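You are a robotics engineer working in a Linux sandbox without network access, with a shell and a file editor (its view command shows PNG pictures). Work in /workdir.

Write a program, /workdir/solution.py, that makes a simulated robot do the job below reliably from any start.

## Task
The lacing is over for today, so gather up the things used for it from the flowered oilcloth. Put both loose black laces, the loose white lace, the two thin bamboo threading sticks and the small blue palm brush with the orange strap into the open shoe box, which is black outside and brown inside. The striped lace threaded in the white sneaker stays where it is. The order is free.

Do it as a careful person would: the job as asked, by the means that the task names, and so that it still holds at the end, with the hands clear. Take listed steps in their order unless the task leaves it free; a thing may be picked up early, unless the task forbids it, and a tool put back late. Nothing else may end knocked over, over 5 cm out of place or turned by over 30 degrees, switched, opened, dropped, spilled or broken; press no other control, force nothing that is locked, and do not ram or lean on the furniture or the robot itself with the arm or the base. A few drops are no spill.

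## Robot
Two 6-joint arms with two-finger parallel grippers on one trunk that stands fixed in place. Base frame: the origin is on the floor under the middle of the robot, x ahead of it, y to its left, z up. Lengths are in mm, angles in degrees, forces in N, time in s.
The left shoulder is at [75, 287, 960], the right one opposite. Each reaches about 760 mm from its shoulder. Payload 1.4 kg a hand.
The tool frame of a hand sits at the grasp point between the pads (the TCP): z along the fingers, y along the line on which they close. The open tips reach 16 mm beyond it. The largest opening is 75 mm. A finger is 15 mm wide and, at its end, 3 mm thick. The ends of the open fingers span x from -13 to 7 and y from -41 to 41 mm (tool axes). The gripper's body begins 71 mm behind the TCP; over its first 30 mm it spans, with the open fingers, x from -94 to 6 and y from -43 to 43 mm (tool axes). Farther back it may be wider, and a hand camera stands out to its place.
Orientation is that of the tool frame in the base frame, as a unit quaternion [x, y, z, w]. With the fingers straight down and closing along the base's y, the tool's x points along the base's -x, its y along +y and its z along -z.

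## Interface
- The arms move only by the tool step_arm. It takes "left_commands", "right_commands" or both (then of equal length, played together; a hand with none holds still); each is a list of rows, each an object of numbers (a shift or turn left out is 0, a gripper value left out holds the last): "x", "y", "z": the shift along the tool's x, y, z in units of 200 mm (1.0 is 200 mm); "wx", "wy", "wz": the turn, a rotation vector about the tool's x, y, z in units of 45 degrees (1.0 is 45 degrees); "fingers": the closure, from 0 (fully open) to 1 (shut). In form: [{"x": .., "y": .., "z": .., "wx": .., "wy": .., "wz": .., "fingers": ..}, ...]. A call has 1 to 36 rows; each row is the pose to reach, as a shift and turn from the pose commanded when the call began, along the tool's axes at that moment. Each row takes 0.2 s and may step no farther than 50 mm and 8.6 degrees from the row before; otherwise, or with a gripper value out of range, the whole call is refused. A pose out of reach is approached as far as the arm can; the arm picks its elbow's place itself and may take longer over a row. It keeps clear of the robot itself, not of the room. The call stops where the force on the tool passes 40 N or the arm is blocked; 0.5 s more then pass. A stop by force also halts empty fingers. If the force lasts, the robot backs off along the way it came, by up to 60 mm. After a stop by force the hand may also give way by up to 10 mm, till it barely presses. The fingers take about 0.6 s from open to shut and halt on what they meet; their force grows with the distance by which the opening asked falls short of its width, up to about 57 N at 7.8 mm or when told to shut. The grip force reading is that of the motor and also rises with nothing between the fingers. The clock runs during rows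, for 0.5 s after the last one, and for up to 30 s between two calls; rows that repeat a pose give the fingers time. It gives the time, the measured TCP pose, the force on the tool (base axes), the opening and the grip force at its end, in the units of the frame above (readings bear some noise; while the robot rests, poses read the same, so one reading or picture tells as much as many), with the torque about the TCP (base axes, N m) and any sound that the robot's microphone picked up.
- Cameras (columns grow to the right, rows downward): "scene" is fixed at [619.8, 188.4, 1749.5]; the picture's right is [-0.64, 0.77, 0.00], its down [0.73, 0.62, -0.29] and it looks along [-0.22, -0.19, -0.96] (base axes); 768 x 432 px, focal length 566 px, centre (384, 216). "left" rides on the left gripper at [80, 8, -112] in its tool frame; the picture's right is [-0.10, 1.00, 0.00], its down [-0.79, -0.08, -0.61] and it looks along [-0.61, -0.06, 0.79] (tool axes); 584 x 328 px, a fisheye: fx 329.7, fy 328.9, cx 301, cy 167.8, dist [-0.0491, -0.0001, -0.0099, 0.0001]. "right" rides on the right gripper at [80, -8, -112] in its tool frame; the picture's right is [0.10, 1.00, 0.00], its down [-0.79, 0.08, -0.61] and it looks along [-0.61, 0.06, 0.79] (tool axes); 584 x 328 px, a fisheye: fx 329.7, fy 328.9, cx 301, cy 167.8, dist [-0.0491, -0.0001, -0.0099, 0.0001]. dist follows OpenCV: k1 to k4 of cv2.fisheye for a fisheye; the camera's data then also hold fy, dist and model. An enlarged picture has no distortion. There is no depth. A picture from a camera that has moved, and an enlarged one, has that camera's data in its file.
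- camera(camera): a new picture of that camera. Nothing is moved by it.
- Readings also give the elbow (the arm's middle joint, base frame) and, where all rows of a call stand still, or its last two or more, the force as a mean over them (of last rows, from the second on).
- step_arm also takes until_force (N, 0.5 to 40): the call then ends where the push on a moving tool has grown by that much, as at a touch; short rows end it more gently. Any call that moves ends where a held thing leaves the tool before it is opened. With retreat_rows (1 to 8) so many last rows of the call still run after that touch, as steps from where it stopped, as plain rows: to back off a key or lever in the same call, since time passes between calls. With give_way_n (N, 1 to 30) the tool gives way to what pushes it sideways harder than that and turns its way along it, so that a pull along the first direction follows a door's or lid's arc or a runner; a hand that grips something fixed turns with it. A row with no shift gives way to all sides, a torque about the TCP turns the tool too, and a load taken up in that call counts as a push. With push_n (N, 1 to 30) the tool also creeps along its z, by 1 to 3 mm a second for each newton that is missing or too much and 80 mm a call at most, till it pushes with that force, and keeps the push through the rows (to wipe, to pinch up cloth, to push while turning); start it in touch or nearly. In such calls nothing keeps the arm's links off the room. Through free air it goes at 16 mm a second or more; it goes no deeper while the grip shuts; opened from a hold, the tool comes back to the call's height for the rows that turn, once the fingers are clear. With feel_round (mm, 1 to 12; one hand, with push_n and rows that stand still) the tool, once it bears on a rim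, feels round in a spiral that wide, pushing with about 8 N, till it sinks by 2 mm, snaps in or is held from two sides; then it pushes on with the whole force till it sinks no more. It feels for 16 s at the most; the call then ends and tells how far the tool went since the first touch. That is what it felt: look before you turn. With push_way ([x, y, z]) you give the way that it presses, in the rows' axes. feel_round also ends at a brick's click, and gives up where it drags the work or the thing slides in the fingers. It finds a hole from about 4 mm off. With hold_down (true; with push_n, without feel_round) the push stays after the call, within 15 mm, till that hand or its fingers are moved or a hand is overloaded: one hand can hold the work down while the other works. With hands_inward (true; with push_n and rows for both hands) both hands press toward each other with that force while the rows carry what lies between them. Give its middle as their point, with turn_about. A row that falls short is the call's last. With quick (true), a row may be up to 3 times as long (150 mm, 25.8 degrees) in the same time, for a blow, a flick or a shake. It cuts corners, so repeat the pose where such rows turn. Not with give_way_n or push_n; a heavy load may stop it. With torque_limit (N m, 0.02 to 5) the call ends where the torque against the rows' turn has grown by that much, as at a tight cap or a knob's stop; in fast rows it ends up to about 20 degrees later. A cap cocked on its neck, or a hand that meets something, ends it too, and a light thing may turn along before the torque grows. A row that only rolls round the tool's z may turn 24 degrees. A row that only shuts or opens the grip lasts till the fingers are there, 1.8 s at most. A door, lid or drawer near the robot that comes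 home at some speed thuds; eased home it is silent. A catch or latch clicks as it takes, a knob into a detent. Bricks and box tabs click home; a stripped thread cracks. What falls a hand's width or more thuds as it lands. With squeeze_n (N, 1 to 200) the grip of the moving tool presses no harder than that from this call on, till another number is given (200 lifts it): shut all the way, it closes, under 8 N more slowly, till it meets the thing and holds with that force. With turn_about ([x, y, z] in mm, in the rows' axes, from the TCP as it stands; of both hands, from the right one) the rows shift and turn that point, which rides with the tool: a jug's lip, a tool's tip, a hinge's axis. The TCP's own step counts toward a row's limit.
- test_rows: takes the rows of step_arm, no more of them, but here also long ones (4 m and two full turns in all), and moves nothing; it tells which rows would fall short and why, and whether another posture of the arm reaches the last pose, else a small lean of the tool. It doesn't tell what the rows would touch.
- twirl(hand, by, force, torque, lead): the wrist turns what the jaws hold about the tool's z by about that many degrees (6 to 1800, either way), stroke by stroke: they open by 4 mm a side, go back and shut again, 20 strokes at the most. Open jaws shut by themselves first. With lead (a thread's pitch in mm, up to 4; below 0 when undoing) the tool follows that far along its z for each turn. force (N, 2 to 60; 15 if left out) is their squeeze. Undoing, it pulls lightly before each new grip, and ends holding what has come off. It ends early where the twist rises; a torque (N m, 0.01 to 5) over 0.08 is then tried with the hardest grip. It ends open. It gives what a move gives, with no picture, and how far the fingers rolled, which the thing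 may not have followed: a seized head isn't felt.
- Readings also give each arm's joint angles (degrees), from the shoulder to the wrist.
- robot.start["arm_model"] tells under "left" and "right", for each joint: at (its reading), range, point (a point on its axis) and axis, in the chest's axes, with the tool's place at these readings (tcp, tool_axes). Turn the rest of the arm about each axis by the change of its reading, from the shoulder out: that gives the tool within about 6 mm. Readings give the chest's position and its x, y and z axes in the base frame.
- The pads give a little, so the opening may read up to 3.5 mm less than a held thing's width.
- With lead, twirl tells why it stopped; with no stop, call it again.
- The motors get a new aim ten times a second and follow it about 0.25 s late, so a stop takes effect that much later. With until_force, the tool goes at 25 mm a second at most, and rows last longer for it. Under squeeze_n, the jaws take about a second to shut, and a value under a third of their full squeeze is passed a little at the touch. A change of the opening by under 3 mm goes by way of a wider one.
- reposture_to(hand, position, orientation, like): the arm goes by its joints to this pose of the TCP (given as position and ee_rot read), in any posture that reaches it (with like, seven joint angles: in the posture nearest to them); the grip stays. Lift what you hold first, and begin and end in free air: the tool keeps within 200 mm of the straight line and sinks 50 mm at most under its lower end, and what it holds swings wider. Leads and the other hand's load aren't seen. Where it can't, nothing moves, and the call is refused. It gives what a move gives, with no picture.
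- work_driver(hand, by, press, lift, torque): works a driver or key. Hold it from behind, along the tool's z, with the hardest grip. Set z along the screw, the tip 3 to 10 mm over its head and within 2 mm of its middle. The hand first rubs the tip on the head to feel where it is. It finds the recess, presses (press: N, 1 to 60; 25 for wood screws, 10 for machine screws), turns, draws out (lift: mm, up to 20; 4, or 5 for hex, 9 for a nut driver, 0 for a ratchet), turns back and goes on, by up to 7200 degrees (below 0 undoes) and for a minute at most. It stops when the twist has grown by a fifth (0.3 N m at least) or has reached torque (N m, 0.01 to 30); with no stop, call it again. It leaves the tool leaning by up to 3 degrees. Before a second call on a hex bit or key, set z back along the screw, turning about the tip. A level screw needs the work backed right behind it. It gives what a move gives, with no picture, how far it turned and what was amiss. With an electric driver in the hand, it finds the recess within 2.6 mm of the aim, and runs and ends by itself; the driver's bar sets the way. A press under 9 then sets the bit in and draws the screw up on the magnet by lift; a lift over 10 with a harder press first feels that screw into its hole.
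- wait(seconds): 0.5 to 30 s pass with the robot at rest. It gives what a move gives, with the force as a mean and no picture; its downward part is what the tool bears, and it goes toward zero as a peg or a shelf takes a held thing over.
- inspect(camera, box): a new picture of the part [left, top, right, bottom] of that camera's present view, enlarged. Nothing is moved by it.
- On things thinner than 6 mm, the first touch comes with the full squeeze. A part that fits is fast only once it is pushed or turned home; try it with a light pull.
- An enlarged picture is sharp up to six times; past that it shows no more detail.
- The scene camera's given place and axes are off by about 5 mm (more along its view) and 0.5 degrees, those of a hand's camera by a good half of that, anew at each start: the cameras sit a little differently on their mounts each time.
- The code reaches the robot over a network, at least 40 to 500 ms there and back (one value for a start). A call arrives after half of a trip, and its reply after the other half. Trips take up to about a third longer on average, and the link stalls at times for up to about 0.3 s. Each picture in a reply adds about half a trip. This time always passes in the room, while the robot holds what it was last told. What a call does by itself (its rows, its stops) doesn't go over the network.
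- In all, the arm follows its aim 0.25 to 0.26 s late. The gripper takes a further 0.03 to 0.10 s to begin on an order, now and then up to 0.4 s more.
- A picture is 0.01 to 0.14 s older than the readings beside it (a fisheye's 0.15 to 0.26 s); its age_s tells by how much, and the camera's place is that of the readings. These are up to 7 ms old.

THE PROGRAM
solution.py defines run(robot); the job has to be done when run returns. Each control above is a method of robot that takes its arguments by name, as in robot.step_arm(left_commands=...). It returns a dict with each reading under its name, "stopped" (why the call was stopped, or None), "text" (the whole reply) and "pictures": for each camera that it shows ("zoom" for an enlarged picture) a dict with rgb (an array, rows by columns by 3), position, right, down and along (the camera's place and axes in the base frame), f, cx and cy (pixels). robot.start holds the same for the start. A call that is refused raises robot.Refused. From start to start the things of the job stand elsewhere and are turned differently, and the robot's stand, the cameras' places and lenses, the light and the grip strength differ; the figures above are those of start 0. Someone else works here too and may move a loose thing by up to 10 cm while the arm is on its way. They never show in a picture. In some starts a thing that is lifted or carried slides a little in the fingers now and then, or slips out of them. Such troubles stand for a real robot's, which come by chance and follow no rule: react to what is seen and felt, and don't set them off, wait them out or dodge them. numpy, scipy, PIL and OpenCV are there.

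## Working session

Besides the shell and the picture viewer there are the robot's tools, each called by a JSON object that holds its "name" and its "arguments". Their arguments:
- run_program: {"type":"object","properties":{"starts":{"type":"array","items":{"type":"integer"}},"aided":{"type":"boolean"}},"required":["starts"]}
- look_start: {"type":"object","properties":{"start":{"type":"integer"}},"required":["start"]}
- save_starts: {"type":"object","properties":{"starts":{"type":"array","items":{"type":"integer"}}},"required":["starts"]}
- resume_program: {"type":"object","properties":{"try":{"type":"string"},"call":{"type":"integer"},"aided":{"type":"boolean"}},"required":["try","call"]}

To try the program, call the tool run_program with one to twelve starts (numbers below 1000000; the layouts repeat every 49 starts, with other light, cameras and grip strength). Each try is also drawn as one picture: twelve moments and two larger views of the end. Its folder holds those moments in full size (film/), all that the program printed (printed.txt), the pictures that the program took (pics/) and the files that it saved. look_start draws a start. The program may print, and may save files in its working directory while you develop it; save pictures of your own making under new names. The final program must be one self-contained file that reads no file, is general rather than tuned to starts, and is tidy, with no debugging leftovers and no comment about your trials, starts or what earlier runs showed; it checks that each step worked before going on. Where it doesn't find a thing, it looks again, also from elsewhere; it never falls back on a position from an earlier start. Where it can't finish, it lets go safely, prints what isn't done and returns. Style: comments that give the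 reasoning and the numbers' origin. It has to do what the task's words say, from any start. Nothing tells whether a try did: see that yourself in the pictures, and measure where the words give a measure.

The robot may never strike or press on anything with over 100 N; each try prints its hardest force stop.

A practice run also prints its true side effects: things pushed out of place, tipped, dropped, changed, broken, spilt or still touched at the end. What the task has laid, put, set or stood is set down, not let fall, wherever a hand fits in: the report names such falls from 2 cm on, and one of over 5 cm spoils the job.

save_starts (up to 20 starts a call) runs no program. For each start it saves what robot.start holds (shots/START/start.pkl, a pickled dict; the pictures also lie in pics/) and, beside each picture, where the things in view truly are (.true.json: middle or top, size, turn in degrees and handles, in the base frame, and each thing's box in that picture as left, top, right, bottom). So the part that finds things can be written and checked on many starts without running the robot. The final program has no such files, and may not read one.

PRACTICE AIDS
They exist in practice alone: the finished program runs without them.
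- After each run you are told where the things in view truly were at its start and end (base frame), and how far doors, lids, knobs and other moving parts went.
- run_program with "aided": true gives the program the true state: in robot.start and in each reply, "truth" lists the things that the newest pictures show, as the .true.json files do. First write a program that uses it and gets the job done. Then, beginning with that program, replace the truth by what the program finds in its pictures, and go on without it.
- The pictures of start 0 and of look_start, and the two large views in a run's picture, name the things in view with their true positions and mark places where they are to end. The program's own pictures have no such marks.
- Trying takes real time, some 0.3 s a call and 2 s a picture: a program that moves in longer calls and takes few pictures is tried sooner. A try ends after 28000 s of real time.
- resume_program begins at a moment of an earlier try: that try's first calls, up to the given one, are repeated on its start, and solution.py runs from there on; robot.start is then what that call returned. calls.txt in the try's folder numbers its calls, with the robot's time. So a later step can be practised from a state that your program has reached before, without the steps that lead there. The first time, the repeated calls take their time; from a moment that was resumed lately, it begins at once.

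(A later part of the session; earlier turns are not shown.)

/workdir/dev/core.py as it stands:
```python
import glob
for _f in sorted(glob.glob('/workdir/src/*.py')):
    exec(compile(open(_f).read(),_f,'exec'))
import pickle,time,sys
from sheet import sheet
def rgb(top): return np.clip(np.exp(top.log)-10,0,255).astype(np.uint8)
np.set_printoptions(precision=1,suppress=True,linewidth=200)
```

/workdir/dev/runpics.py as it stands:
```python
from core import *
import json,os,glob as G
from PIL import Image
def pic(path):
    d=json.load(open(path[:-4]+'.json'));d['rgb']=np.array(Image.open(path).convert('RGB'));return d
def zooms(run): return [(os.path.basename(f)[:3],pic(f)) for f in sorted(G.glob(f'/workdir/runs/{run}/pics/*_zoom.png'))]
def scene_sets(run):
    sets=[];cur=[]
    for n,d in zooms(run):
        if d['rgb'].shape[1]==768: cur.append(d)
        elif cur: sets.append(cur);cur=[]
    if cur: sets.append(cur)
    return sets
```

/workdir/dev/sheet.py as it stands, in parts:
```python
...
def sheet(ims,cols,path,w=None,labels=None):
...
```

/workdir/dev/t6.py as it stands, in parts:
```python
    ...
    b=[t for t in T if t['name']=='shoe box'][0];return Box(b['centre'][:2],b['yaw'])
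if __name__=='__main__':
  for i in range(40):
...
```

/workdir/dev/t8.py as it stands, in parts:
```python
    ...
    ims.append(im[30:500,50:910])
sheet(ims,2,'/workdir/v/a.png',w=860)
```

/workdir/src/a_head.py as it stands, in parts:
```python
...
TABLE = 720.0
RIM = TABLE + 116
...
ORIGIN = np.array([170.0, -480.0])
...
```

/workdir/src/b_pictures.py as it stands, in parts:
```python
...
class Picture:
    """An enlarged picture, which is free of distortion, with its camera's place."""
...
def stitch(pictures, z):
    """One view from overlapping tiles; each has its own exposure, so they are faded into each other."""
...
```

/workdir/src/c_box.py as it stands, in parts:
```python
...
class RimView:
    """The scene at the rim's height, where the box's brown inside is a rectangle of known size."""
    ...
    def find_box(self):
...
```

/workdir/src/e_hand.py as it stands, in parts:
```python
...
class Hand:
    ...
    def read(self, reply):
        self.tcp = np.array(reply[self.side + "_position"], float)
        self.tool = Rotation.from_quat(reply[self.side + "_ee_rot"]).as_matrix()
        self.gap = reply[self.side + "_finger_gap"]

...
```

```bash
cd /workdir; for r in 013_start0 013_start19 013_start3; do echo == $r; grep -B4 -A1 '^!' runs/$r/trace.txt | cut -c1-420 | head -16; done
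```

```text
== 013_start0
# 271 t=377.0 l 3 d [0. 0. 0.] -> (447.5 147.9 737.7) F (-5.3 1.5 3.1) gap 2.6 57.2 {squeeze_n=200}
  placing {hand=left tips=[520.   36.2 724. ] gap=24 cost=25.78 yaw=209.88 pitch=-10 lean=0}
# 272 t=381.3 l 18 d [  41.2    1.8 -202.4] -> (445.8 149 929.8) F (5.9 -1.3 0.5) gap 2.6 56.6 
# 273 t=384.7 l 36 d [ -20.7 -131.1   11.8] -> (460 122.1 937.6) F (-3.8 1.4 -0.1) gap 2.6 57.4 
! 273  (left hand out of reach, approached as far as the arm can: row 14 (row 14: joint 4 at its end (1 is at the shoulder); short by 6.0 mm and 6.0 degrees))
# 274 t=388.3 l 15 d [24.8 24.7 49.9] -> (447.2 149.4 886.1) F (-8.4 2.2 -1.1) gap 2.6 56.9 
--
# 328 t=448.0 l 3 d [0. 0. 0.] -> (429.1 150 738.7) F (-4.5 0.1 3.5) gap 2.6 57.5 {squeeze_n=200}
  placing {hand=left tips=[520.   44.2 724.6] gap=24 cost=29.08 yaw=209.9 pitch=-15 lean=0}
# 329 t=452.1 l 17 d [  57.3  -11.3 -191.8] -> (430.8 150.1 926.3) F (5.2 -0.4 1.3) gap 2.6 56.8 
# 330 t=454.9 l 36 d [ -38.7 -126.8    8.4] -> (440.6 134.2 933.7) F (-3.1 0.7 -0.7) gap 2.6 56.6 
! 330  (left hand out of reach, approached as far as the arm can: row 11 (row 11: joint 4 at its end (1 is at the shoulder); short by 4.0 mm and 2.0 degrees))
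# 331 t=457.9 l 12 d [ 7.9 20.9 47.3] -> (426.6 150.1 885.6) F (-3.9 0.8 0.2) gap 2.6 57.2 
--
# 443 t=599.5 l 3 d [0. 0. 0.] -> (415.3 146.4 738.8) F (-0.6 0.3 2.3) gap 2.2 57 {squeeze_n=200}
  placing {hand=left tips=[535.   44.2 724.6] gap=24 cost=26.25 yaw=209.9 pitch=-15 lean=0}
== 013_start19
# 225 t=342.1 l 3 d [0. 0. 0.] -> (443.7 256.9 734.6) F (-2.7 0.3 5.1) gap 7.8 17.6 {squeeze_n=20}
  placing {hand=left tips=[433.2  19.1 723.5] gap=55 cost=37.86 yaw=201.94 pitch=-5 lean=0}
# 226 t=348.2 l 26 d [  -9.8    5.6 -308.6] -> (440 256.2 1029) F (1.5 0.7 -0.7) gap 6.8 16.9 
# 227 t=353.1 l 36 d [197.9 -35.1  -5. ] -> (432.8 170.2 1034.4) F (7 -1.6 5.2) gap 6.2 18.1 
! 227  (left hand out of reach, approached as far as the arm can: row 21 (row 21: joint 4 at its end (1 is at the shoulder); short by 8.0 mm and 7.0 degrees))
# 228 t=359.9 l 30 d [ 37.7  81.8 147.4] -> (441.7 257.6 890.4) F (0.5 -0.3 2.3) gap 6 18.6 
== 013_start3
  located [-13.    2.9   4.1  -0.1  -3.1  -0.5] tips [ 572.3 -162.   912.8]
  things ((blue palm brush [ 604.6 -188.3] 3526 True 82 0))
  view [ 437.2 -223.3] 178 {hand=right tips=[ 437.2 -252.8  910.1] gap=75 cost=3.53 yaw=270 pitch=-25 lean=0}
# 414 t=661.9 r 36 d [-13.9 114.4  -0.3] -> (549.8 -178.7 917) F (-4.2 -2 -2) gap 75 0 
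! 414  (right hand out of reach, approached as far as the arm can: row 18 (row 18: joint 4 at its end (1 is at the shoulder); short by 1.0 mm and 4.0 degrees))
SETBACK the right arm stopped: short of its goal
--
  located [-13.2   1.9   3.4  -0.3  -3.   -0.5] tips [ 584.8 -171.2  912.4]
  things ((blue palm brush [ 604.5 -188.3] 3533 True 82 0))
  view [ 437.2 -223.3] 178 {hand=right tips=[ 437.2 -252.8  910.1] gap=75 cost=3.53 yaw=270 pitch=-25 lean=0}
# 426 t=690.0 r 36 d [-22.4 118.2  -5.2] -> (581.8 -172.4 918.9) F (0.1 0.8 -1) gap 75 0 
! 426  (right hand out of reach, approached as far as the arm can: row 11 (row 11: joint 4 at its end (1 is at the shoulder); short by 1.0 mm and 4.0 degrees))
SETBACK the right arm stopped: short of its goal
--
  located [-12.9   2.4   3.7  -0.3  -3.   -0.5] tips [ 583.6 -169.2  915.9]
  things ((blue palm brush [ 604.6 -188.3] 3530 True 82 0))
```

```bash
cd /workdir && for r in 013_start0 013_start3 013_start23; do echo == $r; grep 'SURVEY\|FETCH\|placing\|  set \|rake' runs/$r/trace.txt | cut -c1-170 | uniq | head -40; done
```

```text
== 013_start0
SURVEY box [468.7  10.4] 0.47
FETCH white lace [ 426.5 -250.4] {hand=right tips=[ 429.2 -249.7  720. ] gap=75 cost=22.91 yaw=330 pitch=0 lean=0}
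  placing {hand=right tips=[378.7   1.7 723.5] gap=75 cost=10.84 yaw=0.47 pitch=-5 lean=0}
  set True [378.1   0.6 734.1] [378.7   1.7 723.5] 7
SURVEY box [468.7  10.4] 0.46
FETCH blue palm brush [ 608.3 -236.4] {hand=right tips=[ 608.3 -236.4  720. ] gap=75 cost=10.5 yaw=246.03 pitch=-15 lean=0}
  placing {hand=right tips=[378.7   9.7 730.1] gap=75 cost=42.68 yaw=0.46 pitch=-5 lean=0}
  set True [375.1   5.  742.5] [378.7   9.7 730.1] 48.5
SURVEY box [459.9  12.3] -0.07
FETCH black lace [408.2 275.2] {hand=left tips=[415.3 273.8 720. ] gap=61 cost=37.34 yaw=315 pitch=0 lean=0}
  placing {hand=left tips=[489.9  20.3 724.6] gap=55 cost=15.41 yaw=344.93 pitch=15 lean=0}
  set True [486.3  23.7 742.9] [489.9  20.3 724.6] 4.4
SURVEY box [460.   12.2] -0.1
FETCH black lace [536.2 254.8] {hand=left tips=[543.6 259.1 720. ] gap=75 cost=48.44 yaw=75 pitch=0 lean=0}
  placing {hand=left tips=[475.   20.2 724.1] gap=55 cost=23.34 yaw=-0.1 pitch=10 lean=0}
  set True [472.1  23.  728.1] [475.   20.2 724.1] 5.9
SURVEY box [459.9  12.3] -0.12
FETCH bamboo stick [420.8 141.3] {hand=left tips=[443.  150.4 720. ] gap=18 cost=19 yaw=22.24 pitch=-10 lean=0}
  placing {hand=left tips=[520.   36.2 724. ] gap=24 cost=25.78 yaw=209.88 pitch=-10 lean=0}
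  set True [438.4 151.5 725.4] [443.  150.4 720. ] 2.6
SURVEY box [459.9  12.3] -0.1
FETCH bamboo stick [416.  141.2] {hand=left tips=[427.2 145.6 720. ] gap=18 cost=24 yaw=21.64 pitch=-15 lean=-2.5}
  placing {hand=left tips=[520.   44.2 724.6] gap=24 cost=29.08 yaw=209.9 pitch=-15 lean=0}
  set True [424.6 145.9 726.5] [427.2 145.6 720. ] 2.6
SURVEY box [459.9  12.3] -0.11
FETCH bamboo stick [ 518.8 -222.9] {hand=right tips=[ 518.8 -222.9  720. ] gap=18 cost=0 yaw=94.64 pitch=0 lean=0}
  placing {hand=right tips=[459.9   4.3 723. ] gap=24 cost=45.11 yaw=149.89 pitch=0 lean=0}
  set True [461.    5.4 735.1] [459.9   4.3 723. ] 2.2
SURVEY box [460.   12.3] -0.1
FETCH bamboo stick [411.8 142.4] {hand=left tips=[411.8 142.4 720. ] gap=18 cost=25.5 yaw=21.86 pitch=-15 lean=-5}
  placing {hand=left tips=[535.   44.2 724.6] gap=24 cost=26.25 yaw=209.9 pitch=-15 lean=0}
  set False [409.2 143.3 723.5] [411.8 142.4 720. ] 2.2
SURVEY box [460.   12.3] -0.1
FETCH bamboo stick [408.8 143.6] {hand=left tips=[397.6 139.2 720. ] gap=18 cost=39 yaw=21.65 pitch=-15 lean=-7.5}
  placing {hand=left tips=[535.   44.1 724.6] gap=24 cost=26.25 yaw=209.9 pitch=-15 lean=0}
  set False [394.7 140.  723.2] [397.6 139.2 720. ] 2.2
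SURVEY box [460.   12.3] -0.1
FETCH bamboo stick [407.7 145.5] {hand=left tips=[430.1 154.1 720. ] gap=18 cost=40.5 yaw=21 pitch=-5 lean=0}
  placing {hand=left tips=[505.   36.2 723.5] gap=24 cost=23.73 yaw=209.9 pitch=-5 lean=0}
  set False [427.9 155.2 723.4] [430.1 154.1 720. ] 2.6
== 013_start3
SURVEY box [443.5 -43.3] 88.08
FETCH white lace [ 407.8 -299.1] {hand=right tips=[ 413.  -302.1  720. ] gap=75 cost=25.26 yaw=330 pitch=0 lean=0}
  placing {hand=right tips=[442.5 -73.3 723. ] gap=75 cost=4.48 yaw=88.08 pitch=0 lean=0}
  set True [442.2 -73.9 727.1] [442.5 -73.3 723. ] 8.7
SURVEY box [443.5 -43.2] 88.06
FETCH blue palm brush [ 604.8 -187.9] None
  rake None None
SURVEY box [443.4 -43.3] 88.05
FETCH blue palm brush [ 604.9 -188. ] None
  rake None None
SURVEY box [443.4 -43.2] 88.02
FETCH black lace [400.2 222.8] {hand=left tips=[400.2 220.8 720. ] gap=75 cost=49.14 yaw=90 pitch=0 lean=0}
  placing {hand=left tips=[427.9 -27.7 723.5] gap=55 cost=9.98 yaw=433.02 pitch=-5 lean=0}
  set False [425.2 -24.9 726. ] [427.9 -27.7 723.5] 5.3
SURVEY box [443.4 -43.1] 88.04
FETCH black lace [530.7 207.3] {hand=left tips=[524.7 221.3 720. ] gap=61 cost=60.36 yaw=90 pitch=0 lean=0}
  placing {hand=left tips=[427.9 -27.5 723.5] gap=55 cost=19 yaw=433.04 pitch=-5 lean=0}
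  set True [421.  -23.7 736.2] [427.9 -27.5 723.5] 5.9
SURVEY box [443.4 -43.2] 88.02
FETCH bamboo stick [ 399.  -255.7] {hand=right tips=[ 399.  -255.7  720. ] gap=18 cost=0 yaw=3.43 pitch=0 lean=0}
  placing {hand=right tips=[418.3 -72.4 723. ] gap=24 cost=20.21 yaw=88.02 pitch=0 lean=0}
  set True [418.2 -73.1 738. ] [418.3 -72.4 723. ] 2.5
SURVEY box [443.9 -43.3] 88.37
FETCH bamboo stick [421. 123.] None
  rake {hand=left tips=[421. 116. 720.] gap=0 cost=32.5 yaw=-0.27 pitch=0 lean=-32.5} [ 0.2 45. ]
  raked [423.8 159.7 724.3]
SURVEY box [443.5 -43. ] 87.98
FETCH bamboo stick [421.8 164. ] {hand=left tips=[421.8 164.  720. ] gap=18 cost=0 yaw=0.05 pitch=0 lean=0}
  placing {hand=left tips=[436.6 -12.7 723. ] gap=24 cost=23.74 yaw=432.98 pitch=0 lean=0}
  set True [429.6  -9.5 734.5] [436.6 -12.7 723. ] 2.5
SURVEY box [443.4 -42.9] 87.99
FETCH blue palm brush [ 604.9 -187.9] None
  rake None None
SURVEY box [443.5 -42.9] 88
FETCH blue palm brush [ 604.8 -187.9] None
  rake None None
SURVEY box [443.4 -42.9] 87.97
FETCH blue palm brush [ 604.9 -187.9] None
  rake None None
SURVEY box [443.5 -42.9] 88
== 013_start23
SURVEY box [535.1  -6. ] 89.98
FETCH white lace [ 425.9 -254.6] {hand=right tips=[ 429.4 -256.6  720. ] gap=75 cost=24.46 yaw=330 pitch=0 lean=0}
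  placing {hand=right tips=[519.1 -21.  724. ] gap=75 cost=27.45 yaw=284.98 pitch=-10 lean=0}
  set False [516.  -22.1 727.4] [519.1 -21.  724. ] 8
SURVEY box [535.1  -6.2] 90.02
FETCH blue palm brush [ 562.9 -251.5] {hand=right tips=[ 562.9 -251.5  720. ] gap=75 cost=7 yaw=349.56 pitch=10 lean=0}
  placing {hand=right tips=[535.1 -36.2 728. ] gap=75 cost=49.3 yaw=285.02 pitch=5 lean=6}
  set True [534.3 -37.1 757.4] [535.1 -36.2 728. ] 48.4
SURVEY box [535.1  -6.2] 90.03
FETCH black lace [410.9 270.9] {hand=left tips=[415.2 266.7 720. ] gap=61 cost=41.89 yaw=315 pitch=0 lean=0}
  placing {hand=left tips=[567.   83.8 729.9] gap=55 cost=58.77 yaw=240.03 pitch=-5 lean=12}
  set False [564.5  85.4 733.7] [567.   83.8 729.9] 4
SURVEY box [533.9  -5. ] 90.32
FETCH black lace [545.7 264.1] {hand=left tips=[545.4 270.4 720. ] gap=75 cost=62.66 yaw=75 pitch=0 lean=0}
  placing {hand=left tips=[517.7  24.9 726.2] gap=55 cost=66.16 yaw=435.32 pitch=0 lean=-6}
  set False [518.8  24.1 729.6] [517.7  24.9 726.2] 5.6
SURVEY box [533.9  -5. ] 90.34
FETCH bamboo stick [389.2 102.8] {hand=left tips=[389.2 102.8 720. ] gap=18 cost=3.5 yaw=256.93 pitch=-5 lean=0}
  placing {hand=left tips=[565.4  85.2 725.1] gap=24 cost=42.94 yaw=225.34 pitch=-5 lean=6}
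  set True [562.9  87.2 736.4] [565.4  85.2 725.1] 2.4
SURVEY box [533.9  -5. ] 90.34
FETCH bamboo stick [ 466.1 -186.3] None
  rake {hand=right tips=[ 466.4 -172.3  720. ] gap=0 cost=27.5 yaw=-1.39 pitch=0 lean=27.5} [ -1.3 -52. ]
  raked [ 467.5 -224.   716.5]
SURVEY box [533.8  -4.9] 90.03
FETCH bamboo stick [ 469.1 -230.7] {hand=right tips=[ 469.1 -230.7  720. ] gap=18 cost=0 yaw=349.33 pitch=0 lean=0}
  placing {hand=right tips=[557.8  40.2 727.6] gap=24 cost=63.87 yaw=285.03 pitch=0 lean=18}
  set True [549.5  32.9 755. ] [557.8  40.2 727.6] 2.4
SURVEY box [533.8  -4.7] 90.19
```

```bash
cd /workdir && grep -B18 'set True \[534.3' runs/013_start23/trace.txt | cut -c1-130; echo; grep -B22 -A3 'set True \[375.1' runs/013_start0/trace.txt | cut -c1-130; echo;  grep -B20 'set True \[418.2' runs/013_start3/trace.txt | cut -c1-130
```

```text
# 111 inspect {camera=right box=(110 0 490 190)}
  located [ -0.7  -8.  -15.4  -3.6   3.4   4.6] tips [534.3 -40.6 867.6]
# 112 t=155.6 r 1 d [4.1 0.6 6.4] -> (532.7 -28.3 888.7) F (-11.4 -6.2 -2.1) gap 48.4 58.8 
# 113 camera {camera=scene}
  box 0.71 (0.75 [-1.5 -3. ])
# 114 t=158.8 r 11 d [  1.9 -15.7  87. ] -> (531.5 -28.9 794.3) F (5.8 3.2 -1) gap 48.4 58.9 
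# 115 t=159.6 r 1 d [0.4 1.  2.7] -> (531.6 -29.2 793.9) F (-2.9 -0.4 -1.3) gap 48.4 58.3 
# 116 t=160.4 r 1 d [0.5 0.9 2.7] -> (532.7 -28.7 794.7) F (-5.6 -2.1 -0.5) gap 48.4 58.5 
# 117 t=161.2 r 1 d [0.3 0.4 2.6] -> (535 -27.8 795.9) F (-5 -2.6 0.9) gap 48.4 58.6 
# 118 t=162.0 r 1 d [ 0.  -0.9  2.4] -> (536.8 -27.2 795.9) F (-1 -0.9 1.4) gap 48.4 58.9 
# 119 t=162.8 r 1 d [-0.1 -1.9  2.2] -> (534.6 -28.2 789) F (1.3 1.6 0.6) gap 48.4 58.6 
# 120 t=163.6 r 1 d [ 0.2 -0.7  2.4] -> (534.3 -28.3 785.9) F (3 0.9 0.3) gap 48.4 58.6 
# 121 t=164.4 r 1 d [ 0.2 -0.5  2.4] -> (535.2 -28.3 785.7) F (-0.1 0.7 2.3) gap 48.4 59.2 
# 122 t=165.2 r 1 d [ 0.3 -1.   2.4] -> (535.4 -27.6 784.6) F (1.1 0.1 0.2) gap 48.4 58.9 
# 123 t=166.1 r 1 d [-0.1  0.5 -3. ] -> (535.2 -27.9 784.7) F (-0.5 -1 -1) gap 48.4 58.5 
# 124 t=166.9 r 1 d [-0.1  0.5 -3. ] -> (533.5 -28.4 784.8) F (-4.9 -2.6 -0.8) gap 48.4 58.6 
# 125 t=167.7 r 1 d [-0.1  0.5 -3. ] -> (533.5 -28.8 785.9) F (-1.1 -1.4 -0.6) gap 48.4 58.6 
# 126 t=168.5 r 1 d [-0.1  0.5 -3. ] -> (533.3 -28.9 788.8) F (0 -0.5 -1.2) gap 48.4 58.6 
  set True [534.3 -37.1 757.4] [535.1 -36.2 728. ] 48.4

# 95 t=144.2 r 2 d [ 2.1 -2.2 14. ] -> (377.4 9.9 775.9) F (-0.3 -0.6 0.6) gap 48.5 57 
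# 96 t=145.0 r 1 d [-1.2  1.1  2.4] -> (377.1 10.4 771.1) F (0.8 -0.1 -0.1) gap 48.5 57.4 
# 97 t=145.7 r 1 d [-1.4  0.8  2.4] -> (378.6 11.6 769.1) F (-8.6 -6.6 0.4) gap 48.5 56.8 
# 98 t=146.5 r 1 d [-0.6  0.2  2.5] -> (378.6 11.4 768) F (-4.6 -4 0.9) gap 48.5 57.4 
# 99 t=147.3 r 1 d [-0.6  0.3  2.5] -> (378.1 11.5 765.6) F (-4.3 -4.6 0) gap 48.5 57.2 
# 100 t=148.1 r 1 d [-0.9  0.3  2.4] -> (379.6 12.2 762.8) F (-5.2 -3.9 0.6) gap 48.5 56.7 
# 101 t=148.8 r 1 d [-0.1 -0.   2.5] -> (379.7 12.4 762.2) F (-4.3 -2.8 1.5) gap 48.5 57.2 
# 102 t=149.6 r 1 d [-0.  -0.1  2.5] -> (379.8 12.2 760.3) F (-4.1 -4 1.9) gap 48.5 56.9 
# 103 t=150.4 r 1 d [ 0.  -0.   2.5] -> (381.1 13.1 759.9) F (-1.6 -0.4 2.9) gap 48.5 57.3 
# 104 t=151.2 r 1 d [ 0.7 -0.5  2.6] -> (381 12.9 757.8) F (1.8 1.8 3.1) gap 48.5 57.3 
# 105 t=152.0 r 1 d [ 0.7 -0.4  2.6] -> (380.9 12.1 755) F (-2.9 -3.1 3) gap 48.5 57.1 
# 106 t=152.8 r 1 d [0.6 0.  2.6] -> (381.5 12.1 754.2) F (4.5 2.3 4.2) gap 48.5 56.3 
# 107 t=153.5 r 1 d [0.9 0.  2.6] -> (381.3 12 753.2) F (5.5 3.6 3.7) gap 48.5 57.2 
# 108 t=154.3 r 1 d [0.8 0.1 2.6] -> (388.4 11.9 753.7) F (4.4 2.8 4) gap 48.5 57 
# 109 t=155.1 r 1 d [ 0.3 -0.1 -3. ] -> (386.2 13.6 754.8) F (6.4 2.7 4.6) gap 48.5 56.7 
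# 110 t=155.9 r 1 d [ 0.3 -0.1 -3. ] -> (380.2 10.7 752.8) F (1.3 0.1 2.7) gap 48.5 56.5 
# 111 t=156.7 r 1 d [ 0.3 -0.1 -3. ] -> (380.2 10.7 753.1) F (2.5 0.5 1.2) gap 48.5 56.9 
# 112 t=157.4 r 1 d [ 0.3 -0.1 -3. ] -> (379.6 10.3 753.4) F (-3.2 -3.4 1.1) gap 48.5 56.9 
# 113 t=158.2 r 1 d [ 0.3 -0.1 -3. ] -> (379.3 10.2 754) F (0.8 -0.6 -0.9) gap 48.5 56.5 
# 114 t=159.0 r 1 d [ 0.3 -0.1 -3. ] -> (378.3 9.3 754.3) F (0.2 0 -0.3) gap 48.5 57.5 
# 115 t=159.8 r 1 d [ 0.3 -0.1 -3. ] -> (377 8.3 754.6) F (-2.6 -3.4 -0.6) gap 48.5 56.8 
# 116 t=160.6 r 1 d [ 0.3 -0.1 -3. ] -> (375.9 7.5 755.2) F (0.4 -0.1 -2.4) gap 48.5 56.6 
  set True [375.1   5.  742.5] [378.7   9.7 730.1] 48.5
# 117 t=161.9 r 3 d [0. 0. 0.] -> (375.9 7.9 756.2) F (3.5 2.2 -1.9) gap 75.1 0.1 {squeeze_n=200}
# 118 t=163.9 r 7 d [  1.7  -3.4 -38.6] -> (373.1 4.6 792.9) F (1 -0.1 -2.1) gap 75.1 0 
# 119 t=166.1 r 8 d [ 10.9  -5.6 -81.7] -> (371.7 2.5 876.8) F (0.3 0.4 -2.5) gap 75.1 0.1 

# 248 inspect {camera=right box=(110 0 490 190)}
  located [-10.7   5.5   3.8  -0.6  -2.7  -0.7] tips [419.3 -66.2 883.4]
# 249 t=379.7 r 2 d [ 6.4 -0.6 22.3] -> (428.1 -75.6 870.5) F (-2.5 -1.7 1.3) gap 2.5 54.8 
# 250 camera {camera=scene}
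  box 0.69 (0.76 [-1.1 -1.6])
# 251 t=383.3 r 12 d [ 0.7 -6.  89. ] -> (430 -74.7 783.4) F (-0.4 -0.5 1) gap 2.5 54.7 
# 252 t=384.2 r 1 d [ 2.3  0.2 12.2] -> (429.4 -76.6 769.5) F (-1.1 -0.7 1.9) gap 2.5 54.8 
# 253 t=385.2 r 1 d [0.2 0.  2.5] -> (429.8 -76.1 767.8) F (0.2 0.9 1.7) gap 2.5 54.7 
# 254 t=386.1 r 1 d [0.4 0.2 2.5] -> (428.5 -77.1 765.1) F (0.6 -0.1 0.8) gap 2.5 55.3 
# 255 t=387.1 r 1 d [-0.1 -0.4  2.5] -> (429.1 -76.8 763) F (-0.6 0.2 1.5) gap 2.5 54.6 
# 256 t=388.0 r 1 d [ 0.1 -0.1  2.5] -> (428.2 -77.4 760.4) F (-1.4 -0.5 1.8) gap 2.5 55 
# 257 t=389.0 r 1 d [-0.2 -0.6  2.5] -> (427.9 -77.6 757.1) F (-3 -1.5 1.2) gap 2.5 55.2 
# 258 t=389.9 r 1 d [-0.4 -0.8  2.5] -> (427.9 -78.7 754.4) F (-7.2 -3.9 1.3) gap 2.5 55.1 
# 259 t=390.9 r 1 d [-0.9 -0.8  2.5] -> (428.2 -78.5 751.1) F (-4.3 -2.3 1.4) gap 2.5 55.2 
# 260 t=391.8 r 1 d [-0.8 -0.6  2.5] -> (429 -77.5 749.5) F (-5.2 -2.5 1.8) gap 2.5 54.8 
# 261 t=392.7 r 1 d [-0.3 -0.2  2.5] -> (429.3 -77.6 748.8) F (-5.4 -3.2 2.8) gap 2.5 54.6 
# 262 t=393.7 r 1 d [-0.4 -0.1  2.5] -> (429.1 -77.5 748.4) F (-4.2 -2.3 3.4) gap 2.5 55.8 
# 263 t=394.6 r 1 d [-0.   0.2 -3. ] -> (429.4 -77.5 748.8) F (-4.3 -2.8 2.5) gap 2.5 54.7 
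# 264 t=395.5 r 1 d [-0.   0.2 -3. ] -> (429.6 -77.4 749.7) F (-2 -1.3 0.8) gap 2.5 55.2 
# 265 t=396.4 r 1 d [-0.   0.2 -3. ] -> (429.1 -77.5 750.2) F (-0.4 -0.8 0.1) gap 2.5 54.9 
  set True [418.2 -73.1 738. ] [418.3 -72.4 723. ] 2.5
```

View /workdir/runs/013_start23/film.png

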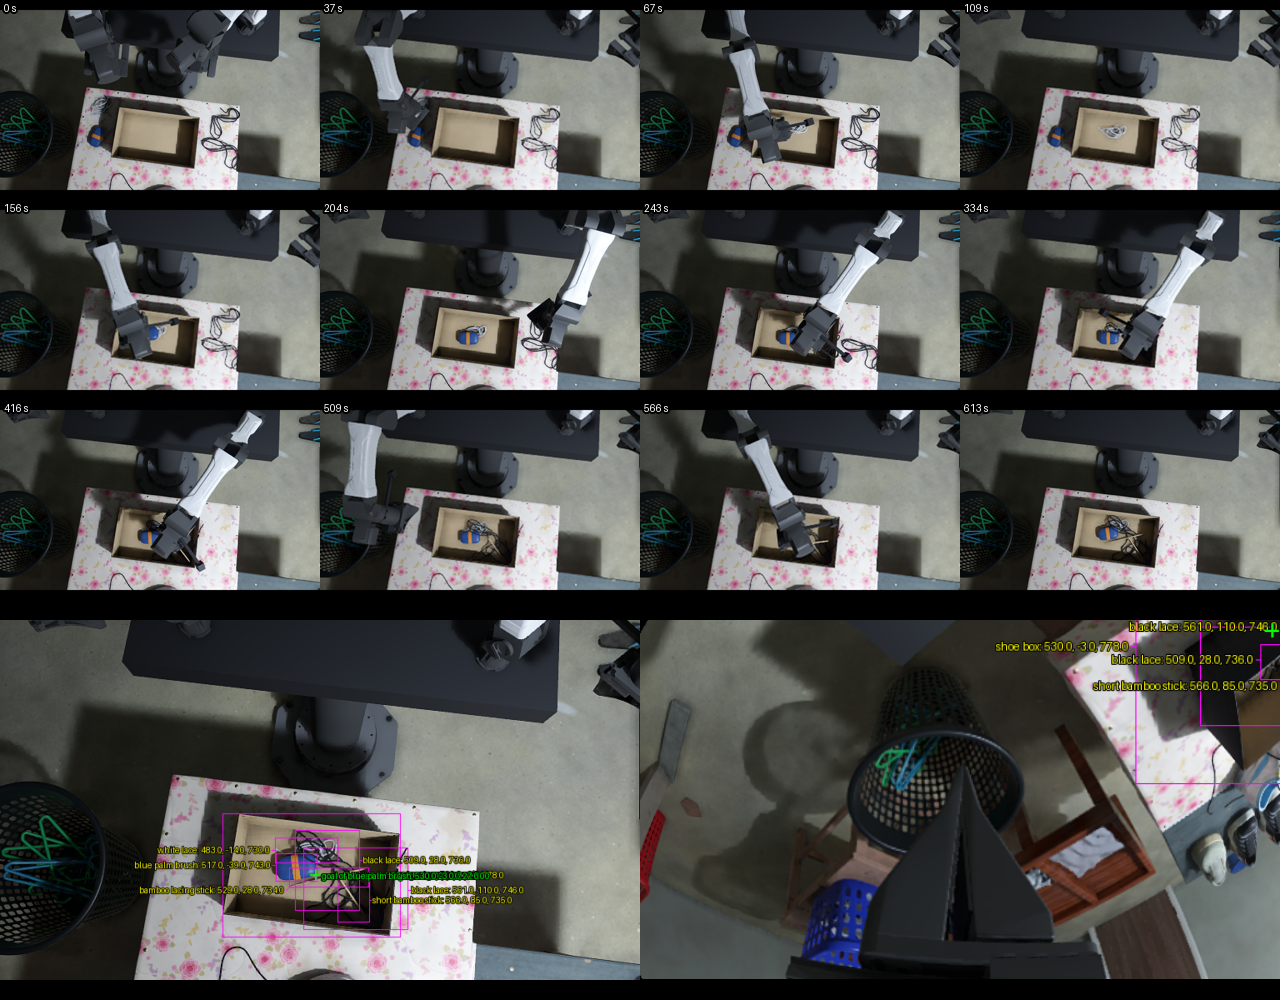

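```bash
cd /workdir/dev && cat > inbox.py <<'E'
# usage: inbox.py run [indices of surveys] -> v/a.png : box inside at each survey
from runpics import *
import re
def surveys(run):
    tr=open(f'/workdir/runs/{run}/trace.txt').read().split('\n');out=[];cur=[]
    for l in tr:
        m=re.match(r'# (\d+) inspect \{camera=scene',l)
        if m: cur.append(int(m.group(1)))
        elif l.startswith('SURVEY'): out.append(cur);cur=[]
    return out
if __name__=='__main__':
    run=sys.argv[1];S=scene_sets(run);n=len(surveys(run)[0]);flat=[d for s in S for d in s];sets=[flat[i:i+n] for i in range(0,len(flat),n)]
    idx=[int(a) for a in sys.argv[2:]] or range(len(sets));ims=[];box=None
    for k in idx:
        tiles=[Picture(d) for d in sets[k]];box=RimView(stitch(tiles,RIM)).find_box();c=(box.centre-ORIGIN).astype(int)
        im=np.pad(rgb(stitch(tiles,TABLE+30)),((200,200),(200,200),(0,0)))[c[0]:c[0]+400,c[1]:c[1]+400][::-1,::-1]
        im=np.ascontiguousarray((255*(im/255.)**.75).astype(np.uint8));cv2.putText(im,str(k),(5,25),0,.9,(0,255,0),2);ims.append(im)
    sheet(ims,min(4,len(ims)),'/workdir/v/a.png',w=400 if len(ims)>2 else 600)
E
python3 inbox.py 013_start3 4 5 6 8
```

```text
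(no output)
```

View /workdir/v/a.png

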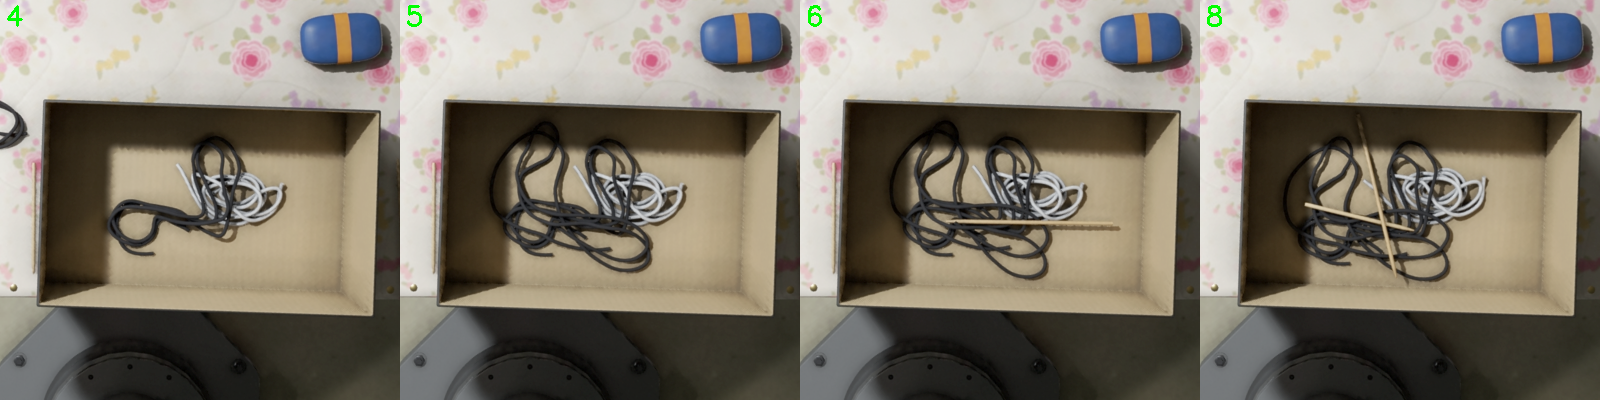

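```bash
cd /workdir/dev && cat > sinks.py <<'E'
import re,glob,sys,numpy as np
pat=re.compile(r'# (\d+) t=\S+ (\w) (\d+) d \[([^\]]*)\] -> \(([^)]*)\) F \(([^)]*)\)')
rows=[]
for f in sorted(glob.glob('/workdir/runs/'+sys.argv[1]+'/trace.txt')):
    cur=[]
    for l in open(f):
        m=pat.match(l)
        if m: cur.append((int(m.group(3)),np.array(m.group(4).split(),float),np.array(m.group(5).split(),float),np.array(m.group(6).split(),float)))
        elif l.startswith('  located'): cur=[]
        elif l.startswith('  down'):
            z=np.array([c[2][2] for c in cur]);F=np.array([c[3][2] for c in cur]);low=float(l.split()[-1])
            free=z>z[-1]+2.5
            rows.append((F[free].max(),F[-2],F[-1],low))
r=np.array(rows);print(len(r));np.set_printoptions(precision=1,suppress=True,linewidth=200)
for k,n in enumerate(['free max','before last','last','low']): print(n,np.sort(r[:,k]))
E
python3 sinks.py '01[23]_*'
```

```text
46
free max [2.  2.  2.1 2.1 2.1 2.2 2.2 2.2 2.3 2.4 2.4 2.4 2.4 2.5 2.5 2.5 2.6 2.6 2.6 2.6 2.7 2.7 2.7 2.7 2.7 2.7 2.8 2.8 2.8 2.9 3.1 3.1 3.1 3.1 3.1 3.1 3.2 3.2 3.3 3.3 3.3 3.4 3.5 3.5 3.7 4.2]
before last [0.1 1.9 2.  2.  2.2 2.3 2.4 2.6 2.8 2.8 2.9 3.  3.  3.  3.1 3.3 3.3 3.3 3.4 3.4 3.6 3.7 3.8 3.8 3.8 3.9 4.  4.  4.  4.  4.  4.1 4.1 4.3 4.3 4.6 4.6 4.9 4.9 5.1 5.1 5.3 5.4 5.4 6.2 6.8]
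last [0.9 2.1 2.1 3.  3.1 3.2 3.3 3.4 3.7 3.7 3.9 4.  4.1 4.1 4.1 4.1 4.2 4.3 4.4 4.5 4.6 4.8 5.  5.  5.  5.1 5.2 5.3 5.3 5.6 5.6 5.6 5.7 5.8 5.9 6.2 6.6 6.6 6.7 7.1 7.1 7.4 7.4 7.6 9.6 9.6]
low [713.8 714.9 716.2 716.4 716.6 716.8 716.9 717.1 717.2 717.2 717.4 717.6 717.7 718.2 718.3 718.5 718.5 718.9 719.  719.  719.5 719.5 719.6 719.7 719.7 720.1 720.3 720.4 720.7 721.2 721.4 721.6 721.8
 721.9 722.1 722.1 722.4 722.4 723.2 723.6 724.1 724.4 724.7 724.9 725.2 730.9]
```

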